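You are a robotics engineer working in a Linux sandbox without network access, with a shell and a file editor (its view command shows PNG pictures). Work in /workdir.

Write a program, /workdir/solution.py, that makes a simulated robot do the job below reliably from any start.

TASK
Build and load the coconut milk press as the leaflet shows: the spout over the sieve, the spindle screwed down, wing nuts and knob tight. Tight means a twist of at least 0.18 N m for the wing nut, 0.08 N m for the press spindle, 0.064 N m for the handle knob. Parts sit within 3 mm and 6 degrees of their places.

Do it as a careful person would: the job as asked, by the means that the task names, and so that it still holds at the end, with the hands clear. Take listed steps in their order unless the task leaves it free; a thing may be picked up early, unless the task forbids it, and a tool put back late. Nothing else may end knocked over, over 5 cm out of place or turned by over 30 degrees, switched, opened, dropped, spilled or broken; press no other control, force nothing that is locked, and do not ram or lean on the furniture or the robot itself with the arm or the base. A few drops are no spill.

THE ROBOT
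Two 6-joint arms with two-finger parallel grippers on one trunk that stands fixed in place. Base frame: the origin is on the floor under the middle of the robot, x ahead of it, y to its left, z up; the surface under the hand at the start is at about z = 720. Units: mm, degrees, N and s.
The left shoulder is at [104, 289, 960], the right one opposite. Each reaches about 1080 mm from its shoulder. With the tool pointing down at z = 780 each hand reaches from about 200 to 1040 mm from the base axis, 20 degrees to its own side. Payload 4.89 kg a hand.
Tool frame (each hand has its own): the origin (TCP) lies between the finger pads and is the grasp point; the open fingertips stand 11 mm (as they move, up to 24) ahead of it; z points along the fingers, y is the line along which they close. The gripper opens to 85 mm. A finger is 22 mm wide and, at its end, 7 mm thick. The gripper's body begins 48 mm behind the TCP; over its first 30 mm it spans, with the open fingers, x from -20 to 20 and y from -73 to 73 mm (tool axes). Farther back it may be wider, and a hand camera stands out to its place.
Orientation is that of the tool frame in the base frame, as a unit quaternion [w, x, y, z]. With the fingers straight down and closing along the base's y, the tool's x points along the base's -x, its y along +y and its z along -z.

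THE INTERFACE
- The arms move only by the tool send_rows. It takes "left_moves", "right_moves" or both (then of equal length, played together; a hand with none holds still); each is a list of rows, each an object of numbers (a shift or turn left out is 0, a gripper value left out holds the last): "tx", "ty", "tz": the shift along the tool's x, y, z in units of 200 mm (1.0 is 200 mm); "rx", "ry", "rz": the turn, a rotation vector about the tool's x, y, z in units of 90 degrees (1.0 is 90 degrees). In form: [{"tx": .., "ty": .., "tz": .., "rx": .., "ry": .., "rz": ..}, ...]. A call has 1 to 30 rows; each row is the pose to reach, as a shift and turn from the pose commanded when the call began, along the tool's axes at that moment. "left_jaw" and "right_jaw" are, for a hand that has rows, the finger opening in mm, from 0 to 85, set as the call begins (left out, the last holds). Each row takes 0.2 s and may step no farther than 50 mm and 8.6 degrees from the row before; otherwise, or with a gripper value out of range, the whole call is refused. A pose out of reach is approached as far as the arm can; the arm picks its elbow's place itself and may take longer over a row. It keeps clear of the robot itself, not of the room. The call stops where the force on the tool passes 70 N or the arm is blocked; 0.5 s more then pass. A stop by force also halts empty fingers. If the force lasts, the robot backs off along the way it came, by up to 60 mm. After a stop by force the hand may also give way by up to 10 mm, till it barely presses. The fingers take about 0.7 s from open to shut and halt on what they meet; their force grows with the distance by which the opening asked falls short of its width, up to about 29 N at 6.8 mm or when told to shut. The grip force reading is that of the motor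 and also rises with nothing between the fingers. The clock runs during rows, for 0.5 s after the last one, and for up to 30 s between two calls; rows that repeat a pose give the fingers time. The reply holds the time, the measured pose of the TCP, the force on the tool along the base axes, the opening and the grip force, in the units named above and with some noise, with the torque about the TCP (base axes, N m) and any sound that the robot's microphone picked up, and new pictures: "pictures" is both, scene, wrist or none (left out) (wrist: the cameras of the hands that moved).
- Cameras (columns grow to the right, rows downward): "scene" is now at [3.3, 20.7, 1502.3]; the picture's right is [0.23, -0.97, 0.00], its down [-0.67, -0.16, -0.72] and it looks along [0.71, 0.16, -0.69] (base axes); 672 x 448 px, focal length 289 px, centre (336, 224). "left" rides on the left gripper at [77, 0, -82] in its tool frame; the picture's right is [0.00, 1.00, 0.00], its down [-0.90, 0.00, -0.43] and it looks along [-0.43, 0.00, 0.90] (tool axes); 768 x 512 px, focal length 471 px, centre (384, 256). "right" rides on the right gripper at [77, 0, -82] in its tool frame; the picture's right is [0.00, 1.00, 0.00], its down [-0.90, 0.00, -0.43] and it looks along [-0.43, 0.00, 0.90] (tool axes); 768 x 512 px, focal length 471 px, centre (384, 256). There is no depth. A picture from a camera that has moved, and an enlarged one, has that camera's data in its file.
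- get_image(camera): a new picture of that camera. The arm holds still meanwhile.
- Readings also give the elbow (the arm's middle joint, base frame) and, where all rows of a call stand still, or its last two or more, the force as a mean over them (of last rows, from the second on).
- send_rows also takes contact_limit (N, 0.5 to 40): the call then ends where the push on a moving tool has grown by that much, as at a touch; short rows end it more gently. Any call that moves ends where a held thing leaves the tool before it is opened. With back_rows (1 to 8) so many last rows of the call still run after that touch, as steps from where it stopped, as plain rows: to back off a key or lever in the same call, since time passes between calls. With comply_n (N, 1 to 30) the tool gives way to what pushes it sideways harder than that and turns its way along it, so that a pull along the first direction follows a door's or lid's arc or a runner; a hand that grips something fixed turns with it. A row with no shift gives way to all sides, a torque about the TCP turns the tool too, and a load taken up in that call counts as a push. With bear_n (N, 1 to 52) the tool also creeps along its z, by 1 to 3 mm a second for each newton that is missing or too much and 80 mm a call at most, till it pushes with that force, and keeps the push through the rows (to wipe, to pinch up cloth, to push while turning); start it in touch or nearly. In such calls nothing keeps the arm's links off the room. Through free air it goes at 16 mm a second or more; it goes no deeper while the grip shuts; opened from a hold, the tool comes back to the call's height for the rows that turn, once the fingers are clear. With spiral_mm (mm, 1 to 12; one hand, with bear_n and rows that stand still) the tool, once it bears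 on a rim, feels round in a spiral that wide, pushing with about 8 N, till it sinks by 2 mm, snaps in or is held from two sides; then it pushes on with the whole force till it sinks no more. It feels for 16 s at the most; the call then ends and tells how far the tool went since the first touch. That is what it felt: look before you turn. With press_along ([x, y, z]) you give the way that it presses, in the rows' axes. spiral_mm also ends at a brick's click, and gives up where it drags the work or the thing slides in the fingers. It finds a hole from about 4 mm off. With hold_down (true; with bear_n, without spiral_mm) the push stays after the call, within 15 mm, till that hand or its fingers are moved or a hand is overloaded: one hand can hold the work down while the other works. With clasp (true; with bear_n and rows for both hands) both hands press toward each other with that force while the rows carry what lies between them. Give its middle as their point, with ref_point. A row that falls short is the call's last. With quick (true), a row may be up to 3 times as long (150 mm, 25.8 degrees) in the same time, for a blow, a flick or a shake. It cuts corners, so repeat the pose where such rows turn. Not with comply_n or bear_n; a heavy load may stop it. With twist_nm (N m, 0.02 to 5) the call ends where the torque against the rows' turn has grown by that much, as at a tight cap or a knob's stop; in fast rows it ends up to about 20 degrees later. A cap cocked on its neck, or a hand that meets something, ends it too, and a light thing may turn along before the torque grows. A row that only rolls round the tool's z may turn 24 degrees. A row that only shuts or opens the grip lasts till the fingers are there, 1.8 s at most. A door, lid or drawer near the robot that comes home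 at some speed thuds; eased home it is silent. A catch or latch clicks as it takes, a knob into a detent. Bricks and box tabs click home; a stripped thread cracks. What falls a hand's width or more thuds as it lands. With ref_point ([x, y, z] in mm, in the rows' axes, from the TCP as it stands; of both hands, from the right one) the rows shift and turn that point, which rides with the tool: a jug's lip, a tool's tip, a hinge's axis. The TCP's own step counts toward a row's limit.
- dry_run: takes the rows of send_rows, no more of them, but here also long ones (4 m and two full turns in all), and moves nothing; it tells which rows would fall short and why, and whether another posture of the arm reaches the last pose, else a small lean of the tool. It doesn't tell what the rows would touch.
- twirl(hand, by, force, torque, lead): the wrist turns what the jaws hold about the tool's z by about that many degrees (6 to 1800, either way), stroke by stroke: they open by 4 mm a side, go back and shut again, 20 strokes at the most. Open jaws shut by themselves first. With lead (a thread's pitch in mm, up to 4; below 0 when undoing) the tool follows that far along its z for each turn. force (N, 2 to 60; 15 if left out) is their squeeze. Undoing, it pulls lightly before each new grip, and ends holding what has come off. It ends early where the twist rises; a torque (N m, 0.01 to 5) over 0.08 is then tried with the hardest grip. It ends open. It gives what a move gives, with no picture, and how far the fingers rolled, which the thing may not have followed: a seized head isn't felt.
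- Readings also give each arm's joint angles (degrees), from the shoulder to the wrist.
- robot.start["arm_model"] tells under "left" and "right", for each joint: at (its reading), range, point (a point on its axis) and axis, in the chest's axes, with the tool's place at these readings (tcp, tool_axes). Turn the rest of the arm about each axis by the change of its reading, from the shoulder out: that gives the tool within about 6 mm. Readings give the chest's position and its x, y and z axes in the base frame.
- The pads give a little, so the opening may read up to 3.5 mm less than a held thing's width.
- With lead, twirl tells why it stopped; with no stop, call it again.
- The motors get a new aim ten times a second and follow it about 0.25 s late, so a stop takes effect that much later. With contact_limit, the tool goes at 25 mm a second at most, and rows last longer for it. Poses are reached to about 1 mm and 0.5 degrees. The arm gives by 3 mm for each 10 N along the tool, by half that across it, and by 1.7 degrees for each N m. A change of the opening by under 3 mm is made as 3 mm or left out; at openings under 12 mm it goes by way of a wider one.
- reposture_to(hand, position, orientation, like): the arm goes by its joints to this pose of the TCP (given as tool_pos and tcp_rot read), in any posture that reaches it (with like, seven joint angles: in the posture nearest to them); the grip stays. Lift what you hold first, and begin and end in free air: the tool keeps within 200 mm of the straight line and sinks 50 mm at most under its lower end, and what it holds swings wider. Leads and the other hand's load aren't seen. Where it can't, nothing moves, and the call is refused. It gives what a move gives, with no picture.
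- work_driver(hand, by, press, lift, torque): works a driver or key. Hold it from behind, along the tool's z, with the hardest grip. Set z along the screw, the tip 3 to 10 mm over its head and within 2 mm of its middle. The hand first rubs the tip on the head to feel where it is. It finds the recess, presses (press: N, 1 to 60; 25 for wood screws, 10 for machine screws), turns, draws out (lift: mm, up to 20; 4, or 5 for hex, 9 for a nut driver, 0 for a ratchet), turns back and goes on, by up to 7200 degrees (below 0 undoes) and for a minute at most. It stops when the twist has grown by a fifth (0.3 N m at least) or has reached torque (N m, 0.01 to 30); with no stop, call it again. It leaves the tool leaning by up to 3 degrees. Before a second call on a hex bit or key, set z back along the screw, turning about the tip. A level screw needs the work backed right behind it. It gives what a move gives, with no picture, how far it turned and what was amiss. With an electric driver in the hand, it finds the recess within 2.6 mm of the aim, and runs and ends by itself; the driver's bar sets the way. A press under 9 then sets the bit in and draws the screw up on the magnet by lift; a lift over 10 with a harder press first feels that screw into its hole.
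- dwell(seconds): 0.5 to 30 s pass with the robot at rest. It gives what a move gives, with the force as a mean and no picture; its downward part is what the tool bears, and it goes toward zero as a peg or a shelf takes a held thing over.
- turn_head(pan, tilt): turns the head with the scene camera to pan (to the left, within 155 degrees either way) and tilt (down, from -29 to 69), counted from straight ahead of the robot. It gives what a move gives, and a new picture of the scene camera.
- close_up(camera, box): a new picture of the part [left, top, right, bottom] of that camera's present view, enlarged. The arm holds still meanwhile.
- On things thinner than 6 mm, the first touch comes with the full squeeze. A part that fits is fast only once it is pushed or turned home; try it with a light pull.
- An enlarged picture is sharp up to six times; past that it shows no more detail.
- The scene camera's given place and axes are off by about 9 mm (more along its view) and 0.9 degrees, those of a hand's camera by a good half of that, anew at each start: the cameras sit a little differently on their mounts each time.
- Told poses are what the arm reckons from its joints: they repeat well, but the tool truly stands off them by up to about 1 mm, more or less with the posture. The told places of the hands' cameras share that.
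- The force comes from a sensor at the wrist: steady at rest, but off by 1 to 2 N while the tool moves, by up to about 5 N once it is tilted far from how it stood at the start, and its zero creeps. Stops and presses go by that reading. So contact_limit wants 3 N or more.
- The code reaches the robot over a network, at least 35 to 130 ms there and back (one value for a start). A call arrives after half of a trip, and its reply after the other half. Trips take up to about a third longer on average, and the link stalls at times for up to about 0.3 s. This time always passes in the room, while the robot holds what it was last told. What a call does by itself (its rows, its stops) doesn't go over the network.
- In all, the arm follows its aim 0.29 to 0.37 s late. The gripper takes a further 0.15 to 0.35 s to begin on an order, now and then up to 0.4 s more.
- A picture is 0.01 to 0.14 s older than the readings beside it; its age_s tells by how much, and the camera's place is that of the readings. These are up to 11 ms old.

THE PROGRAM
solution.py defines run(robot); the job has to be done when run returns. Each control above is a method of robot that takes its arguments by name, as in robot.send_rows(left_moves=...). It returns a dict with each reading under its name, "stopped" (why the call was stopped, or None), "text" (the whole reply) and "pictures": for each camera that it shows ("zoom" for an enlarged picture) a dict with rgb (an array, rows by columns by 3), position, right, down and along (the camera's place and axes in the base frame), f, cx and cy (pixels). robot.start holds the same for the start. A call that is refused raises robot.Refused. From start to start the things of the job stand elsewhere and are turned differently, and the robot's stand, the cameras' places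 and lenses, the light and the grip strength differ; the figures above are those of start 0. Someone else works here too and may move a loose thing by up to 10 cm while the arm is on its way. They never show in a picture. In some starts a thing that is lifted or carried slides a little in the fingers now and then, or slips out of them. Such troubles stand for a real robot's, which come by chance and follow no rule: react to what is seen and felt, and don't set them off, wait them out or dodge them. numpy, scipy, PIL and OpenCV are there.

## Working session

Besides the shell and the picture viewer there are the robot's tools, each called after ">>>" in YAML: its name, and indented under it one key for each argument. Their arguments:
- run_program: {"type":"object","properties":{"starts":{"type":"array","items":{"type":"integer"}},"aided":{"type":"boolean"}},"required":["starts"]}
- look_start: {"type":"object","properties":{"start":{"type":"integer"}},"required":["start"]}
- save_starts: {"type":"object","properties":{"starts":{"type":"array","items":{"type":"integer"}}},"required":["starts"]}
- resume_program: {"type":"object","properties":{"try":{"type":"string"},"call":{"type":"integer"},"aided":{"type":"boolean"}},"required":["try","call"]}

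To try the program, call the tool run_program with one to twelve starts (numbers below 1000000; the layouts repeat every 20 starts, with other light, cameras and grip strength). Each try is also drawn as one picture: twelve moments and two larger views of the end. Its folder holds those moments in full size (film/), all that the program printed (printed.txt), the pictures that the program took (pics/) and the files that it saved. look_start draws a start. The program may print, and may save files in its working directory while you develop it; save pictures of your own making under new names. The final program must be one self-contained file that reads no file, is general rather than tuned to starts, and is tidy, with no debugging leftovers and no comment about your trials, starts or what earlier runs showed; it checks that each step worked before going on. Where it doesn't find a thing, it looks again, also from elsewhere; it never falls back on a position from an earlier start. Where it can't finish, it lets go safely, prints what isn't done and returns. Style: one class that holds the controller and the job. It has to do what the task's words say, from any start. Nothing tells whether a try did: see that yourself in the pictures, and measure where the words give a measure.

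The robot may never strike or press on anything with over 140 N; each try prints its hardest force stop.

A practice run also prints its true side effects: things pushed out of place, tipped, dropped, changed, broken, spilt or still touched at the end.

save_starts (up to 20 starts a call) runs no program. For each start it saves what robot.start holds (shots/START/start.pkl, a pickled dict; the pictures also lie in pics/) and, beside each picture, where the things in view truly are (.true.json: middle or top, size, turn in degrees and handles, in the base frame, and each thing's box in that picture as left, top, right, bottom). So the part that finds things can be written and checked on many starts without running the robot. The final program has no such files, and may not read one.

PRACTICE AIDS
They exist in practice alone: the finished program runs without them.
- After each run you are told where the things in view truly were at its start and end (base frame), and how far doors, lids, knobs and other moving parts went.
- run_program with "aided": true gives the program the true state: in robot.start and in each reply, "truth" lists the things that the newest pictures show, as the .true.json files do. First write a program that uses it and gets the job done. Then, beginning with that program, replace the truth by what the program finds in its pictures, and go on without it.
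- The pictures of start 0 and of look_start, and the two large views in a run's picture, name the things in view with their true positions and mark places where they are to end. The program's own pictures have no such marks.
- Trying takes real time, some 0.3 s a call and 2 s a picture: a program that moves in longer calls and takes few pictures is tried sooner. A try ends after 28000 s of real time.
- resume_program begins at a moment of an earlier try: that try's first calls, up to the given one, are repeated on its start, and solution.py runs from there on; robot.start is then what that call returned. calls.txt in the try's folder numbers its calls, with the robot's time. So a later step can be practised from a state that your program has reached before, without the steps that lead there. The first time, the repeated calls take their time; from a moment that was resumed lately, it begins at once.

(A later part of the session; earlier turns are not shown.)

View /workdir/v/a.png

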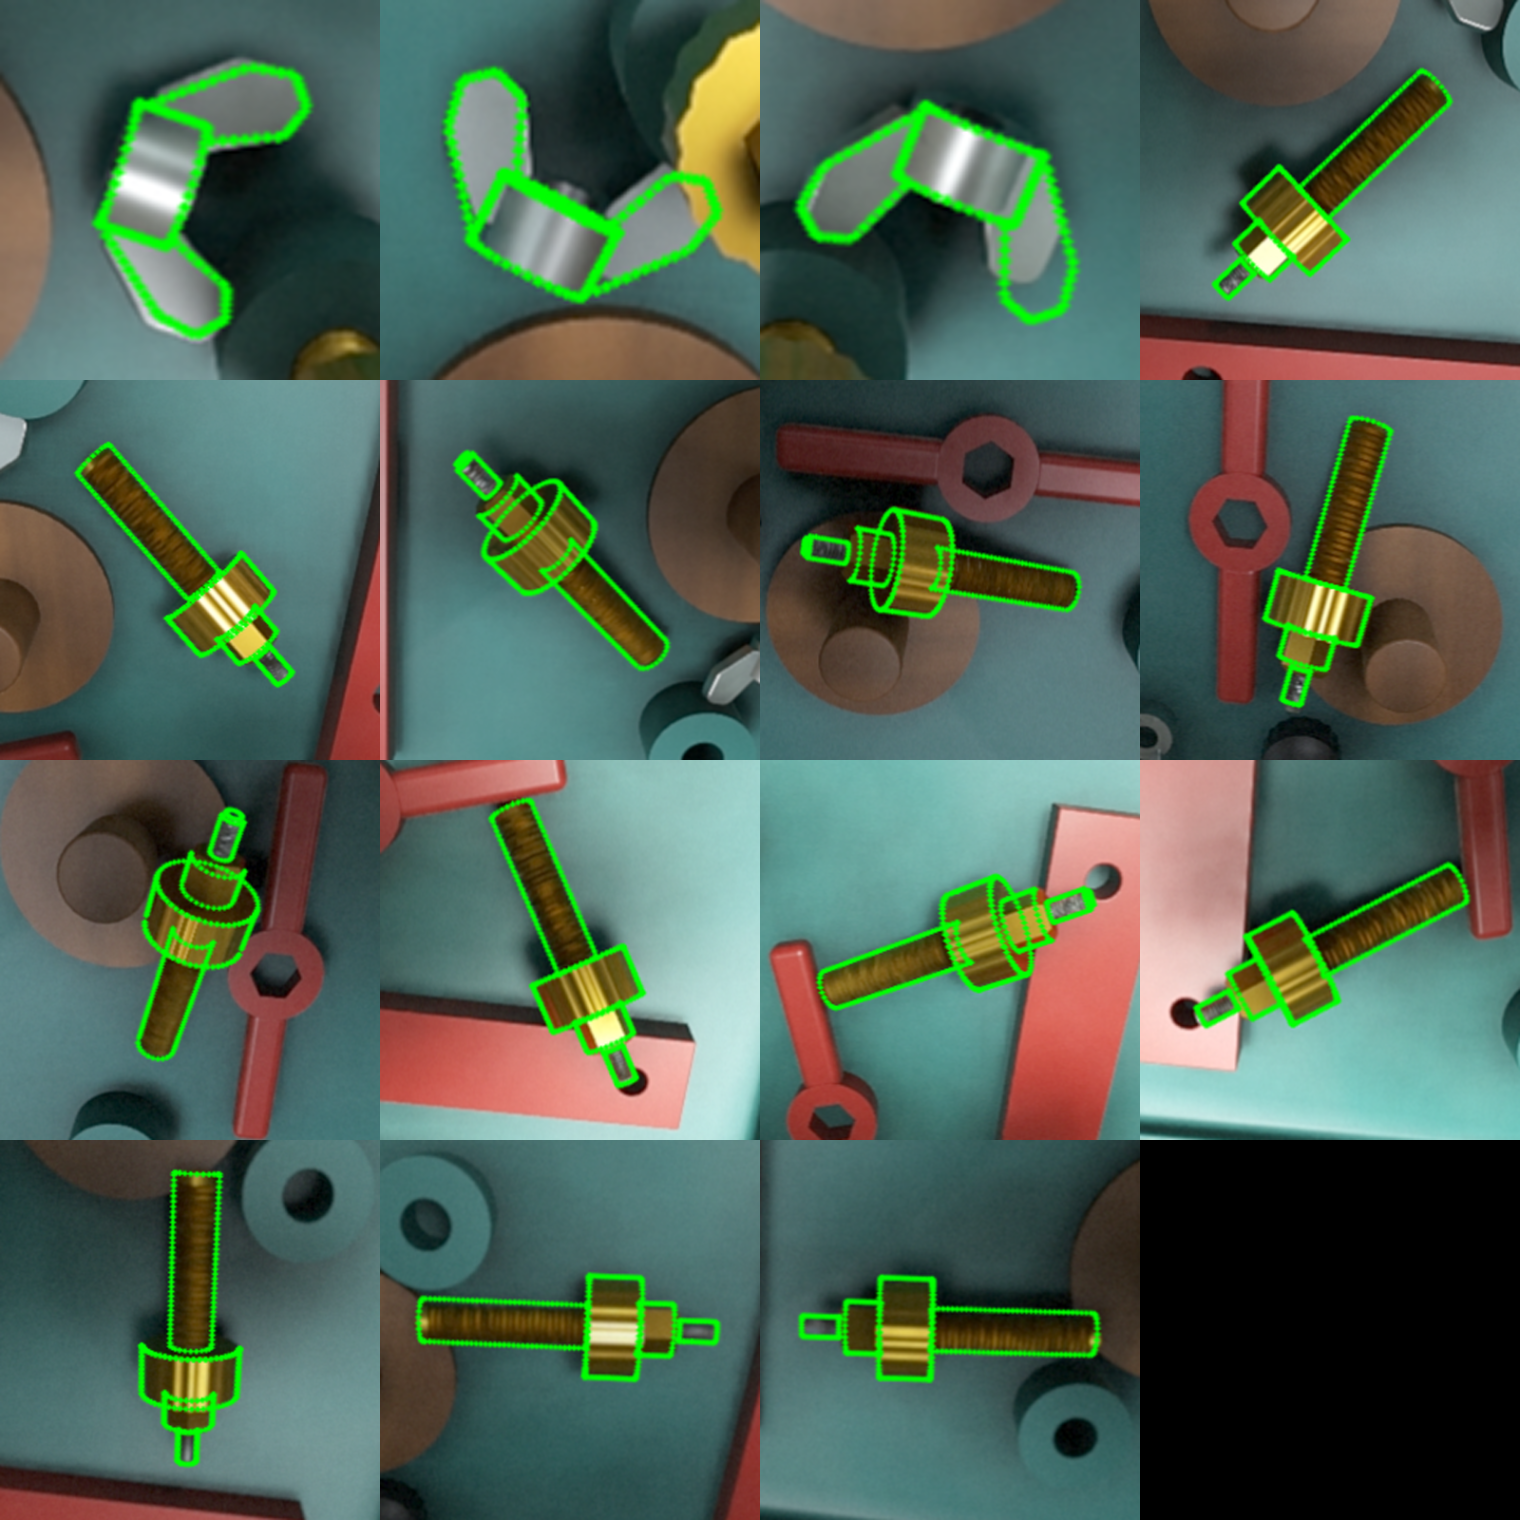

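```bash
cd /workdir; wc -l dev/src/*.py; cat build.sh; cat dev/src/a.py dev/src/b.py
```

```text
   87 dev/src/a.py
  293 dev/src/b.py
  224 dev/src/c.py
  136 dev/src/d.py
  643 dev/src/e.py
 1383 total
cd /workdir; cat dev/src/[a-e].py > solution.py; if [ "$1" != final ]; then cat dev/wrap.py >> solution.py; fi; python3 -m py_compile solution.py && wc -l solution.py
"""Builds and loads the coconut milk press.

Every part is found by fitting a model of its edges to pictures of the hand cameras, measured again in
the fingers, set down under a force limit and checked in a further picture. Threads are turned until
the wrist feels the twist asked for. Units: mm, degrees, N; poses are 4 x 4 matrices in the base frame,
and a point of a picture is the complex number column + row * 1j.
"""
import itertools
from types import SimpleNamespace as Record

import cv2
import numpy as np
from numpy.linalg import inv, norm
from scipy.optimize import least_squares
from scipy.spatial import cKDTree
from scipy.spatial.transform import Rotation

TABLE = 720.0
TRAY_FLOOR = 4.0
UP = np.array([0.0, 0.0, 1.0])
BOTH = (-1, 1)
SIDES = {'left': 1, 'right': -1}


# ---------------------------------------------------------------------------------------------- poses

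def unit(vector):
    return vector / norm(vector)


def wrap(angle, period=360.0):
    return (angle + period / 2) % period - period / 2


def sine(angle):
    return np.sin(np.radians(angle))


def frame(position=(0, 0, 0), turn=(0, 0, 0)):
    """The pose with this position and rotation vector."""
    pose = np.eye(4)
    pose[:3, :3] = Rotation.from_rotvec(turn, degrees=True).as_matrix()
    pose[:3, 3] = position
    return pose


def level(x=0.0, y=0.0, z=0.0, yaw=0.0):
    return frame((x, y, z), (0, 0, yaw))


def raised(pose, height):
    return level(z=height) @ pose


def turn_of(pose):
    return Rotation.from_matrix(pose[:3, :3]).as_rotvec(degrees=True)


def yaw_of(pose):
    return np.degrees(np.arctan2(-pose[0, 1], pose[1, 1]))


def tilt_of(pose):
    return np.degrees(np.arccos(np.clip(pose[2, 2], -1, 1)))


def on_table(pose):
    return level(*pose[:2, 3], TABLE, yaw_of(pose))


def apart(one, other):
    """The level distance between two poses."""
    return norm(one[:2, 3] - other[:2, 3])


def carry(pose, points):
    return points @ pose[:3, :3].T + pose[:3, 3]


def lattice(*axes):
    return np.array(np.meshgrid(*axes, indexing='ij'), float).reshape(len(axes), -1).T


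def ticks(half_range, step):
    return np.arange(-(half_range // step), half_range // step + 1) * step


# --------------------------------------------------------------------------------------------- shapes
# Edges are rows of point, tangent, the side from which they show, and how far beside the point they
# show on a round rod. Solids are upright prisms with a rounded rectangle as their outline: rows of x, y,
# yaw, two half lengths, radius, wall, bottom and top.

def ring(radius, z, x=0.0, y=0.0, shows='top'):
    """A level circle that shows from the top, or only on its near or far side."""
    count = int(np.clip(4 * radius, 20, 90))
    angles = (np.arange(count) + 0.5) * 2 * np.pi / count
    outward = np.c_[np.cos(angles), np.sin(angles), np.zeros(count)]
    facing = {'top': 0 * outward + UP, 'near': outward, 'far': -outward}[shows]
    return np.c_[outward * radius + (x, y, z), np.cross(UP, outward), facing, np.zeros(count)]


def line(start, end, facing=UP, beside=0.0, gap=1.3):
    start, end = np.array(start, float), np.array(end, float)
    count = int(np.clip(norm(end - start) / gap, 5, 35))
    shares = (np.arange(count)[:, None] + 0.5) / count
    return np.c_[start + shares * (end - start), np.tile(np.r_[unit(end - start), facing, beside], (count, 1))]


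def rod(start, end, radius):
    return np.vstack([line(start, end, beside=side * radius) for side in BOTH])


def band(low, bottom, high, top):
    """A round body with the radius low at its bottom and high at its top, as it shows lying on its side."""
    sides = np.vstack([line((0, 0, bottom), (0, 0, top), (-1, 0, 0), side, gap=0.7) for side in BOTH])
    sides[:, 9] *= np.interp(sides[:, 2], (bottom, top), (low, high))
    return np.vstack([sides, ring(low, bottom, shows='near'), ring(high, top, shows='near')])


def polygon(corners, facing):
    return np.vstack([line(start, end, facing) for start, end in zip(corners, corners[1:])])


def rectangle(a, b, z, corner=0.0):
    return np.vstack([line((corner - a, s * b, z), (a - corner, s * b, z)) for s in BOTH]
                     + [line((s * a, corner - b, z), (s * a, b - corner, z)) for s in BOTH])


def hexagon(across_flats, z, shows='top'):
    flat = line((across_flats / 2, -0.29 * across_flats, z), (across_flats / 2, 0.29 * across_flats, z),
                UP if shows == 'top' else (1, 0, 0))
    return np.vstack([edges_at(flat, level(yaw=yaw)) for yaw in range(0, 360, 60)])


def edges_at(edges, pose):
    turn = pose[:3, :3].T
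    return np.c_[carry(pose, edges[:, :3]), edges[:, 3:6] @ turn, edges[:, 6:9] @ turn, edges[:, 9]]


def outline(edges, eye):
    """The edges with those of rods set where the eye sees them."""
    side, radius = np.cross(edges[:, 3:6], eye - edges[:, :3]), edges[:, 9:]
    points = edges[:, :3] + radius * side / np.sqrt(((side ** 2).sum(1, keepdims=True) - radius ** 2).clip(1))
    return np.c_[points, edges[:, 3:9], 0 * radius]


def solid(radius, top, a=0.0, b=0.0, x=0.0, y=0.0, wall=1e4, bottom=0.0):
    return np.array([[x, y, 0.0, a, b, radius, wall, bottom, top]])


def solids_at(solids, pose):
    moved = solids.copy()
    moved[:, :2] = carry(pose, solids[:, :3] * (1, 1, 0))[:, :2]
    moved[:, 2] += yaw_of(pose)
    moved[:, 7:] += pose[2, 3]
    return moved


def outside(points, solids):
    """How far each point lies outside the outline of each solid, seen from above."""
    x, y, yaw, a, b, radius = solids.T[:6]
    local = (points[..., :1] - x + 1j * (points[..., 1:2] - y)) * np.exp(-1j * np.radians(yaw))
    dx, dy = abs(local.real) - a, abs(local.imag) - b
    return np.hypot(dx.clip(0), dy.clip(0)) + np.maximum(dx, dy).clip(None, 0) - radius


def needed_rise(points, solids, beside, above):
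    """How far the points have to rise to pass beside or above all solids by these margins."""
    points = points[points[:, 2] < solids[:, 8].max() + above]
    distance = outside(points, solids)
    close = np.maximum(distance, -solids[:, 6] - distance) < beside
    return np.max(solids[:, 8] + above - points[:, 2:], where=close, initial=0.0)


def in_sight(edges, solids, eye):
    """The edges that no solid hides from the eye."""
    shown = np.ones(len(edges), bool)
    points = edges[:, :3]
    for one in solids:
        wall, bottom, top = one[6:]
        heights = np.linspace(np.maximum(points[:, 2], bottom), top, 12)
        rays = points + (eye - points) * ((heights - points[:, 2]) / (eye[2] - points[:, 2]))[..., None]
        distance = outside(rays, one[None])[..., 0]
        shown &= (points[:, 2] > top - 3) | (distance.min(0) > -1) | (distance.max(0) < 1 - wall)
    return edges[shown]


def tip_reach(opening):
    """How far the fingertips stand ahead of the TCP."""
    return np.interp(opening, (0, 12, 25, 40, 56, 70, 85), (24.2, 24.5, 23.9, 22.7, 20.0, 16.6, 11.0))


def block(*bounds):
    return lattice(*(np.linspace(low, high, int((high - low) / 8) + 2) for low, high in bounds))


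def finger_points(opening, side):
    tip, pad = tip_reach(opening), opening / 2
    return np.vstack([block((-11, 11), (pad, pad + 7), (tip - 9, tip)),
                      block((-11, 11), (pad, pad + 14), (tip - 39, tip - 9)),
                      block((-20, 20), (pad + 8, 63 + opening / 8.5), (-90, -15))]) * (1, side, 1)


def hand_points(opening):
    """Points all over the gripper and its camera, in the tool's frame."""
    return np.vstack([finger_points(opening, side) for side in BOTH]
                     + [block((-20, 20), (-45, 45), (-56, -48)), block((-54, 98), (-16, 16), (-98, -83)),
                        block((-38, 38), (-38, 38), (-110, -102)), block((-38, 38), (-38, 38), (-165, -160)),
                        lattice(ticks(56, 14), ticks(56, 14), (-205, -245, -290))])


def grip(width, tips, squeeze=0.0, yaws=range(0, 360, 15), spots=((0, 0),)):
    """A way to hold a part: the height of the fingertips over its foot, the headings that the hand may
    have, and where it may stand, across and along its closing line, from the part's axis."""
    opening = min(width + 10, 85)
    return Record(width=width, tips=tips, squeeze=squeeze, open=opening, spots=spots,
                  stances=[level(yaw=yaw) @ level(*spot) for spot in spots for yaw in yaws],
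                  points=np.vstack([hand_points(opening)] + [finger_points(width, side) for side in BOTH]))


def holding(way, lean):
    """The tool's pose over a stance of a grip, leaning about its closing line. Except on a wall, the pads
    bear near their lower corners, so that they keep a good length of the part."""
    corner = 0.0 if way.spots[0][1] else np.clip(lean / 4, -7, 7)
    height = way.tips + (11 - abs(corner)) * abs(sine(lean)) + 4 * sine(90 - lean)
    return frame((0, 0, height), (0, 180 - lean, 0)) @ level(-corner, 0, 4 - tip_reach(way.width))


def shape(rings, solids, tint, probe, lines=(), period=0, **more):
    """A kind of thing. Its rings are round about its axis; its tint shows on the probe, a circle given as
    radius and height; it looks the same after a turn by period, which is 0 for a round thing."""
    edges, solids = np.vstack([*rings, *lines]), np.vstack(solids)
    hull = np.vstack([edges[:, :3], edges[:, :3] * (1, 1, 0)])
    return Record(**{**dict(rings=np.vstack(rings), edges=edges, solids=solids, hull=hull, tint=tint,
                            probe=ring(*probe)[:, :3], period=period, height=solids[:, 8].max(),
                            core=solids[0, 4] + solids[0, 5],
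                            support=0.45, roughness=0.3, mark=None, count=1, entry=0.0, fall=0.0, play=0.0,
                            high_grip=None, push=None, thread=None, upright=None, rest=np.eye(4),
                            sway=(0, 0, min(period, 180) / 2)), **more})


def fallen(part, tilt, sides=(), way=None, spin=0):
    """A part that leans, or lies and shows these sides, as a shape of its own. Its grip closes along the
    axis of the tilt, and rest is the part's pose in its frame."""
    way = way or part.grip
    edges = np.vstack([part.edges if part.period == 180 and not sides else part.rings, *sides])
    body = edges[:, :3] if sides else part.hull
    rest = frame(turn=(0, tilt, 0)) @ level(z=-way.tips - 6, yaw=spin)
    waist = -carry(rest, body)[:, 2].min()
    rest = raised(rest, waist)
    edges, hull = edges_at(edges, rest), carry(rest, body)
    probe = carry(rest, sides[0][:, :3] * UP if sides else part.probe)
    return Record(**{**vars(part), **dict(
        rings=edges, edges=edges, hull=hull, probe=probe, height=hull[:, 2].max(), period=360,
        mark=None, fall=10, upright=part, rest=rest, sway=(0, 12, 10), support=max(part.support, 0.45),
        grip=grip(way.width, waist - 6, way.squeeze, (0, 180), way.spots[:1]))})


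def kind(things, part):
    return [thing for thing in things if thing.part is part]


def thread(pitch, twist, snug, opening):
    """A thread of six turns. The running down ends at the twist snug, the tightening at twist (N m).
    With this opening the fingers swing back clear of the part."""
    return Record(pitch=pitch, turns=6, twist=twist, snug=snug, open=opening)


# Tints: bounds of log(red / green), log(blue / green) and brightness.
TEAL = ((-2.0, -0.13), (-0.22, 0.25), (20, 256))
WHITE = ((-0.25, 0.15), (-0.25, 0.2), (70, 256))
STEEL = ((-0.4, 0.15), (-0.25, 0.3), (35, 256))
ORANGE = ((0.1, 1.2), (-2.0, -0.08), (60, 256))
BLUE = ((-1.8, -0.1), (0.1, 1.2), (40, 256))
BROWN = ((0.03, 0.8), (-1.0, 0.08), (15, 256))
RED = ((0.12, 2.5), (-0.4, 0.3), (20, 256))
BRASS = ((-0.1, 0.7), (-2.5, 0.03), (25, 256))
BLACK = ((-0.35, 0.25), (-0.25, 0.35), (0, 80))

POSTS = (-88.0, 88.0)
STAND = shape(
    rings=[ring(58.2, 61.6), ring(54.7, 61.6)],
    lines=[ring(27.8, 16.8, y=-96), ring(24.2, 16.8, y=-96), rectangle(115, 60, 55.7)]
    + [line((-112, -139.3, 12.6), (112, -139.3, 12.6))] + [line((s * 115, -137, 12.6), (s * 115, -66, 12.6)) for s in BOTH]
    + [ring(radius, z, x=x) for x in POSTS for radius, z in ((7.1, 164.9), (3.0, 194.9))],
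    solids=[solid(0, 58, 115, 60), solid(0, 14, 115, 40, y=-100), solid(58, 62, wall=3),
            solid(27.5, 17, y=-96, wall=3)]
    + [solid(radius, top, x=x) for x in POSTS for radius, top in ((7, 165), (4, 195))],
    tint=BROWN, probe=(40, 58), period=360, support=0.5)
TRAY = Record(edges=rectangle(137.3, 149.8, 9.5, corner=25),
              solids=np.vstack([solid(12, TRAY_FLOOR - 1, 125.5, 138), solid(12, 12, 125.5, 138, wall=5)]))
HOLDER = solid(16, 22)

# entry: how far a part slides into its place; fall: how far over its place it may be let go, where the
# fingers can't follow it in; play: how far it may be set off the middle of what takes it; high_grip: a
# way to shift it where the proper grip is blocked; push: where shut fingers press to drag it.
BEAKER = shape(
    rings=[ring(27.6, 36), ring(24.15, 36), ring(22.2, 0, shows='near')], solids=[solid(27.6, 36, wall=3.4)],
    tint=WHITE, probe=(25.9, 36), hand='left', entry=3, play=1,
    grip=grip(54, 18, squeeze=49), high_grip=grip(6, 22, spots=((0, 25.5),)))
SIEVE = shape(
    rings=[ring(29.1, 21), ring(19.35, 21), ring(29.1, 14.2, shows='near')], solids=[solid(29, 21, wall=9.7)],
    tint=ORANGE, probe=(24, 21), hand='left', entry=14, fall=4,
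    grip=grip(57.6, 12.5, squeeze=52))
SPOUT = rod((0, -56, 12), (0, -85, 11.2), 5)
PAN = shape(
    rings=[ring(52.1, 26.1), ring(48.8, 26.1)], mark=SPOUT,
    lines=[SPOUT, SPOUT] + [edges_at(rectangle(3.7, 3, 14), level(yaw=yaw) @ level(45)) for yaw in range(45, 360, 90)],
    solids=[solid(52.1, 26, wall=3.3), solid(5, 17, b=15, y=-68, bottom=6)],
    tint=STEEL, probe=(50.5, 26), period=360, sway=(0, 0, 20), support=0.4, hand='left', entry=4, play=1,
    grip=grip(4, 9, yaws=[s * yaw for s in BOTH for yaw in (22, 68, 90, 112, 158)], spots=((0, 50.5), (0, -50.5))))
DISH = shape(
    rings=[ring(40.6, 18.8), ring(38.4, 18.8), ring(40.3, 0, shows='near')], solids=[solid(40.6, 19, wall=2.2)],
    tint=BLUE, probe=(39.5, 19), hand='left', entry=22, fall=18,
    grip=grip(80.8, 12.5, squeeze=74), high_grip=grip(3.8, 9, spots=((0, 38.8),)), push=grip(0, 5))
CYLINDER = shape(
    rings=[ring(36.2, 66), ring(33, 66), ring(36.2, 0, shows='near')], solids=[solid(36.2, 66, wall=3.2)],
    tint=STEEL, probe=(34.6, 66), hand='left', entry=17, play=1,
    grip=grip(72, 44, squeeze=65), high_grip=grip(5, 50, spots=((0, 33.7),)))
BUNDLE = shape(
    rings=[ring(27.65, 25.1, shows='far'), ring(27.8, 4.8, shows='near'), ring(6.3, 36.5)],
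    solids=[solid(28, 36)], tint=WHITE, probe=(14, 33), support=0.3, roughness=0.9,
    hand='left', entry=66, fall=62, play=2.5, grip=grip(55.6, 16, squeeze=52), push=grip(0, 36))
PLUNGER = shape(
    rings=[ring(32.2, 7.4), ring(10.7, 39.3), ring(31.8, 0, shows='near')], solids=[solid(32, 8), solid(11, 40)],
    tint=BROWN, probe=(24, 7.5), hand='right', entry=30, fall=10,
    grip=grip(22, 28, squeeze=15), push=grip(0, 40))
BEAM = shape(
    rings=[ring(6.55, 15.4)], lines=[rectangle(104.9, 14.9, 15.3)] + [ring(4.7, 15.3, x=x) for x in POSTS],
    solids=[solid(0, 16, 105, 15)], tint=RED, probe=(11, 16), period=180, hand='right', entry=30,
    grip=grip(30, 2.5, yaws=(0, 180), spots=((0, 0), (-50, 0), (50, 0))), high_grip=grip(30, 10, yaws=(0, 180)))
NUT = shape(
    rings=[ring(8.55, 9.65), ring(4.3, 9.65)],
    lines=[line((s * x0, t * 1.9, z0), (s * x1, t * 1.9, z1)) for s in BOTH for t in BOTH
           for x0, z0, x1, z1 in ((6.5, 11, 10.5, 19), (11.5, 19.6, 17, 19.6))],
    solids=[solid(8.5, 10), solid(2, 21, a=17, bottom=4)], tint=STEEL, probe=(6.4, 10), period=180, count=2,
    hand='right', entry=6.5, thread=thread(1.25, twist=0.3, snug=0.1, opening=48),
    grip=grip(16.7, 2, yaws=(0, 180)), high_grip=grip(4, 11.5, yaws=(0, 180), spots=((-13, 0), (13, 0))))
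SPINDLE = shape(
    rings=[ring(13.6, 58.8), ring(13.6, 45, shows='near'), ring(2, 80.8)],
    lines=[hexagon(13, 68.2), hexagon(10.5, 69.8), hexagon(13, 58.8, shows='near')],
    solids=[solid(13.6, 59, bottom=45), solid(7.4, 70), solid(3, 81)], tint=BRASS, probe=(10.8, 59), period=60,
    support=0.35, hand='right', grip=grip(26.8, 46), entry=27.5, thread=thread(1.75, twist=0.15, snug=0.08, opening=37))
HANDLE = shape(
    rings=[ring(14, 10.8)],
    lines=[hexagon(13.6, 10.8)] + [line((s * 57.8, -3, 9), (s * 57.8, 3, 9)) for s in BOTH]
    + [line((s * 17, t * 5.9, 7.8), (s * 54, t * 5.9, 7.8), gap=2.6) for s in BOTH for t in BOTH],
    solids=[solid(14, 11), solid(6, 10, a=52)], tint=RED, probe=(11, 11), period=180, hand='right', entry=22,
    grip=grip(28.2, 2, yaws=(0, 180)), high_grip=grip(11.4, 4.5, yaws=(0, 180), spots=((-30, 0), (30, 0), (-46, 0), (46, 0))))
KNOB = shape(
    rings=[ring(12.6, 13.75), ring(12.9, 1.1, shows='near')], solids=[solid(13, 18)], tint=BLACK, probe=(9, 16),
    support=0.35, hand='right', entry=5, thread=thread(1.0, twist=0.1, snug=0.08, opening=36),
    grip=grip(25.4, 2), high_grip=grip(25.4, 9))

WINGS = [polygon([(s * x, 2, z) for x, z in ((9, 1), (18, 12), (19, 18), (15.5, 21), (11, 19.5), (7, 10))], (0, 1, 0))
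         for s in BOTH]
FALLEN = [fallen(part, tilt) for part in (BEAKER, SIEVE, PAN, CYLINDER, BUNDLE, PLUNGER, BEAM, HANDLE) for tilt in (12, 26)] + [
    fallen(DISH, 15, way=DISH.high_grip),
    fallen(BEAKER, 82, [band(22.2, 0, 27.6, 36)]),
    fallen(CYLINDER, 88, [band(36.2, 0, 36.2, 66)]),
    fallen(SPINDLE, 80, [band(5.8, 0, 5.8, 45), band(13.6, 45, 13.6, 58.8), band(7, 58.8, 7, 68), band(2.8, 70, 2.8, 80)]),
    fallen(NUT, 90, [edges_at(band(8.5, 0, 8.5, 9.65), level(yaw=-90)), *WINGS], grip(37, 10), spin=90)]

# The leaflet's steps: the part, its place in the stand's frame, and the step that it is centred on.
STEPS = [Record(name=name, part=part, place=level(*place), base=base) for name, part, place, base in (
    ('catch beaker', BEAKER, (0, -96, 14), None),
    ('milk sieve', SIEVE, (0, -96, 36), 'catch beaker'),
    ('drip pan', PAN, (0, 0, 58), None),
    ('strainer dish', DISH, (0, 0, 62), 'drip pan'),
    ('press cylinder', CYLINDER, (0, 0, 67), 'strainer dish'),
    ('coconut bundle', BUNDLE, (0, 0, 67), 'press cylinder'),
    ('plunger', PLUNGER, (0, 0, 103), 'press cylinder'),
    ('cross beam', BEAM, (0, 0, 165), None),
    ('first wing nut', NUT, (POSTS[0], 0, 181), None),
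    ('second wing nut', NUT, (POSTS[1], 0, 181), None),
    ('press spindle', SPINDLE, (0, 0, 143.3), 'cross beam'),
    ('turning handle', HANDLE, (0, 0, 202.8), 'press spindle'),
    ('handle knob', KNOB, (0, 0, 214), 'press spindle'))]
```

```bash
cd /workdir; cat dev/src/c.py
```

```text
# --------------------------------------------------------------------------------------------- vision

def camera_of(shot, mount=np.eye(4)):
    """The camera of a picture; mount is the correction of its told pose."""
    told = np.eye(4)
    told[:3] = np.c_[shot['right'], shot['down'], shot['along'], shot['position']]
    told = frame(told[:3, 3], turn_of(told))
    return Record(told=told, pose=told @ mount, f=shot['f'], centre=shot['cx'] + 1j * shot['cy'],
                  free=np.ones(shot['rgb'].shape[:2], np.uint8))


def develop(shot, mount=np.eye(4)):
    """A picture with its camera and the places and directions of the edges in it."""
    picture = camera_of(shot, mount)
    picture.rgb = cv2.GaussianBlur(shot['rgb'].astype(np.float32), (0, 0), 1.0)
    tensor = ((cv2.Sobel(picture.rgb, -1, 1, 0) + 1j * cv2.Sobel(picture.rgb, -1, 0, 1)) ** 2).sum(2)
    strength, normal = np.sqrt(abs(tensor)).astype(np.float32), np.exp(0.5j * np.angle(tensor))
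    rows, columns = np.indices(strength.shape)
    pixel = columns + 1j * rows
    ahead, behind = (cv2.remap(strength, at.real.astype(np.float32), at.imag.astype(np.float32), cv2.INTER_LINEAR)
                     for at in (pixel + normal, pixel - normal))
    grain = max(np.median(strength), 1.0)
    crest = (strength > ahead) & (strength > behind) & (strength > 2.5 * grain)
    strength, ahead, behind, picture.normals = strength[crest], ahead[crest], behind[crest], normal[crest]
    summit = (ahead - behind) / (2 * (2 * strength - ahead - behind))
    picture.spots = pixel[crest] + (0.5 + 0.5j) + picture.normals * summit
    picture.weights = strength ** 2 / (strength ** 2 + (4 * grain) ** 2)
    picture.tree = cKDTree(np.c_[picture.spots.real, picture.spots.imag])
    picture.field = np.zeros((*crest.shape, 1), np.complex64)
    picture.field[crest, 0] = picture.weights * picture.normals ** 2
    return picture


def project(picture, points, pose=None):
    pose = picture.pose if pose is None else pose
    seen = (points - pose[:3, 3]) @ pose[:3, :3]
    return picture.centre + picture.f * (seen[..., 0] + 1j * seen[..., 1]) / np.maximum(seen[..., 2], 10.0)


def pixels_per_mm(picture, point):
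    return picture.f / max((point - picture.pose[:3, 3]) @ picture.pose[:3, 2], 50.0)


def sample(image, pixels):
    """The values of an image at these points, and whether each point lies within it."""
    rows, columns = image.shape[:2]
    inside = (abs(pixels.real - columns / 2) < columns / 2 - 3) & (abs(pixels.imag - rows / 2) < rows / 2 - 3)
    pixels = np.where(inside, pixels, 0)
    return image[pixels.imag.astype(int), pixels.real.astype(int)], inside


def blank_out(picture, points):
    """Marks the part of a picture that a body with these points covers."""
    pixels = project(picture, points)
    cv2.fillConvexPoly(picture.free, cv2.convexHull(np.c_[pixels.real, pixels.imag].astype(np.int32)), 0)


def has_tint(colours, tint):
    red, green, blue = np.moveaxis(np.log(colours + 5), -1, 0)
    values = red - green, blue - green, colours.max(-1)
    return np.all([(low < value) & (value < high) for value, (low, high) in zip(values, tint)], axis=0)


def trace(picture, edges, shifts=np.zeros(3)):
    """Where the edges lie in a picture, their normals there, which of them show, and which face the camera."""
    points = edges[:, :3] + shifts[..., None, :]
    pixels = project(picture, points)
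    normals = 1j * (project(picture, points + 0.1 * edges[:, 3:6]) - pixels)
    free, inside = sample(picture.free, pixels)
    facing = ((picture.pose[:3, 3] - points) * edges[:, 6:9]).sum(-1) > 0
    return pixels, normals / np.maximum(abs(normals), 1e-9), facing & inside & (free > 0), facing


def agreement(picture, edges, pose, turns, shifts, step):
    """How well the picture's edges agree with the model, to within step, for each turn and each shift."""
    blur = max(0.6 * step * pixels_per_mm(picture, pose[:3, 3]), 1.0)
    field = cv2.GaussianBlur(picture.field.view(np.float32), (0, 0), blur).view(np.complex64)[..., 0] * 2.5 * blur
    edges, scores = edges[::1 + len(edges) // 120], []
    for turn in turns:
        turned = outline(edges_at(edges, pose @ frame(turn=turn)), picture.pose[:3, 3])
        for some in np.array_split(shifts @ pose[:3, :3].T, 1 + len(shifts) // 4000):
            pixels, normals, shown, facing = trace(picture, turned, some)
            along = (sample(field, pixels)[0] * normals.conj() ** 2).real.clip(-0.3, 1)
            scores.append(np.where(shown, along, 0.2 * facing).sum(-1) / (facing.sum(-1) + 1))
    return np.concatenate(scores).reshape(len(turns), -1)


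def search(picture, edges, pose, shift, turn, step=None):
    """Yields likely poses within these shifts along, and turns about, the axes of the given one."""
    lever = np.radians(np.percentile(norm(edges[:, :2], axis=1), 90))
    ranges = np.r_[shift, np.multiply(turn, lever)]
    step = step or max(np.max(shift) / 8, 1.5)
    shifts, turns = (lattice(*(ticks(half, step) for half in three)) for three in (ranges[:3], ranges[3:]))
    scores = agreement(picture, edges, pose, turns / lever, shifts, step)
    while scores.max() > -1:
        best_turn, best_shift = np.unravel_index(scores.argmax(), scores.shape)
        found, finer = pose @ frame(shifts[best_shift], turns[best_turn] / lever), np.minimum(ranges, step)
        if step * pixels_per_mm(picture, found[:3, 3]) > 4:
            found = next(search(picture, edges, found, finer[:3], finer[3:] / lever, step / 2))
        yield found
        scores[np.ix_(norm(turns - turns[best_turn], axis=1) < 4.5 * step,
                      norm(shifts - shifts[best_shift], axis=1) < 2.5 * step)] = -1


def home_in(picture, edges, pose, shift, turn):
    return next(search(picture, edges, pose, shift, turn))


def match(picture, edges, pose, reach):
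    """Pairs each point of the model with a like edge of the picture within reach (in pixels)."""
    edges = outline(edges, (inv(pose) @ picture.pose)[:3, 3])
    pixels, normals, shown, facing = trace(picture, edges_at(edges, pose))
    distance, near = picture.tree.query(np.c_[pixels.real, pixels.imag], k=12)
    crosswise = normals.conj()[:, None]
    across = ((picture.spots[near] - pixels[:, None]) * crosswise).real
    alike = (abs((picture.normals[near] * crosswise).real) > 0.9) & (distance < reach + 1) & shown[:, None]
    merit = alike * picture.weights[near] * (1 - (across / reach) ** 2).clip(0)
    paired = merit.any(1)
    best = near[np.arange(len(near)), merit.argmax(1)][paired]
    return Record(picture=picture, points=edges[paired, :3], normals=normals[paired], spots=picture.spots[best],
                  weights=picture.weights[best], support=merit.max(1).sum() / max(shown.sum(), facing.sum() / 2 + 1))


def misfit(pairs, pose, camera=None):
    pixels = project(pairs.picture, carry(pose, pairs.points), camera)
    return pairs.weights * ((pixels - pairs.spots) * pairs.normals.conj()).real


def solve(residuals, values):
    return least_squares(residuals, values, loss='soft_l1', f_scale=0.4, max_nfev=15).x


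def fit(picture, edges, guess, spread, roughness=0.3):
    """The pose near the guess that fits best, and the share of the edges that the picture bears out.
    spread tells how far each of the three shifts and three turns may be off; 0 holds it."""
    spread, values = np.array(spread, float), np.zeros(6)
    fine = max(1.3, roughness * pixels_per_mm(picture, guess[:3, 3]))

    def moved(by):
        return guess @ frame(by[:3] * spread[:3], by[3:] * spread[3:])

    for reach in (fine + 3, fine + 1.5, fine + 0.5, fine):
        pairs = match(picture, edges, moved(values), reach)
        values = solve(lambda by: np.r_[misfit(pairs, moved(by)), by], values)
    return moved(values), match(picture, edges, moved(values), fine).support


def best_of(fits):
    return max(fits, key=lambda one: one[1])


def measure(picture, part, expected, shift, turn, axes=None):
    """The pose of a part and its support. The part is taken to be at the expected height and tilt unless
    a pose within the ranges fits clearly better; these hold along the given axes, else along its own."""
    axes = expected if axes is None else axes
    inner, twist = inv(axes) @ expected, 3 if part.period else 0

    def fitted(guess, free):
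        return fit(picture, part.edges, guess, (2, 2, 2 * free, free, free, twist), part.roughness)

    guesses = itertools.islice(search(picture, edges_at(part.edges, inner), axes, shift, turn), 4)
    pose, support = best_of(fitted(guess @ inner, 1) for guess in guesses)
    off = inv(expected) @ pose
    flat = expected @ level(off[0, 3], off[1, 3], 0, yaw_of(off))
    sight = inv(flat) @ picture.pose[:, 3]
    flat = flat @ level(*(-off[2, 3] * sight[:2] / (sight[2] - part.height)))
    nearby = home_in(picture, part.edges, expected, (3, 3, 0), (0, 0, 2 * twist))
    plain, bonus = [fitted(guess, 0) for guess in (expected, nearby, flat)], (0.14, 0.12, 0.08)
    return max(zip(plain + [(pose, support)], bonus + (0,)), key=lambda one: one[0][1] + one[1])[0]


def detect(picture, part, middle, radius, floor_at, doubt=0.0):
    """The things of a kind that stand within radius of middle, the surest first. doubt tells how far the
    camera's place may be off."""
    step = max(part.core / (7 if part.upright else 10), 2.5)
    turns = lattice([0], [0], range(0, 360, 10) if part.upright else [0])
    shifts = lattice(ticks(radius, step), ticks(radius, step), [0])
    shifts = shifts[sample(picture.free, project(picture, carry(middle, shifts) + part.probe[0, 2] * UP))[1]]
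    scores = agreement(picture, part.rings[::1 + len(part.rings) // 45], middle, turns, shifts, step)
    turns, scores, found = turns[scores.argmax(0)], scores.max(0), []
    least, most = (0.2, 20) if part.upright else (0.25, part.count + 3)
    for _ in range(26 + most):
        best = scores.argmax()
        if scores[best] < least or len(found) >= most:
            break
        scores[norm(shifts - shifts[best], axis=1) < 12] = 0
        pose = home_in(picture, part.rings, middle @ frame(shifts[best], turns[best]), (step, step, 0), (0, 0, 0))
        colours, inside = sample(picture.rgb, project(picture, carry(pose, part.probe)))
        if inside.any() and has_tint(np.median(colours[inside], axis=0), part.tint):
            pose[2, 3] = floor_at(pose)
            if doubt:
                pose = home_in(picture, part.rings, pose, (doubt / 2, doubt / 2, doubt), (0, 0, 0))
            turn = part.sway if part.upright else (0, 0, part.period / 2)
            guesses = itertools.islice(search(picture, part.edges, pose, (3, 3, 0), turn), 5)
            spread = (2, 2, 1, 1, 2, 3) if part.upright else (2, 2, doubt / 4, doubt / 40, doubt / 40, 3 if part.period else 0)
            fits = (fit(picture, part.edges, guess, spread) for guess in guesses)
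            marked = (one for one in fits if part.mark is None or match(picture, part.mark, one[0], 1.5).support > 0.3)
            found += itertools.islice(marked, 1)
    return [Record(part=part, pose=pose, margin=support - part.support)
            for pose, support in sorted(found, key=lambda one: -one[1]) if support >= part.support]


def calibrate(pictures, edges, poses):
    """From pictures of one thing and its pose in each: its true pose and the camera's mount."""
    first, values = on_table(poses[0]), np.zeros(9)
    leeway = np.array([10, 10, 10, 1.2, 1.2, 1.2])

    def unpack(by):
        return first @ level(by[0], by[1], 0, by[2]), frame(by[3:6], by[6:])

    def residuals(by):
        thing, mount = unpack(by)
        return np.concatenate([misfit(one, thing, one.picture.told @ mount) for one in pairs] + [by[3:] / leeway])

    for reach in (2, 2, 3, 2, 1.5, 1.3):
        pairs = [match(picture, edges, pose, reach) for picture, pose in zip(pictures, poses)]
        values = solve(residuals, solve(residuals, values))
        pose, mount = unpack(values)
        poses = [pose] * len(pictures)
        for picture in pictures:
            picture.pose = picture.told @ mount
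    return pose, mount, min(one.support for one in pairs)
```

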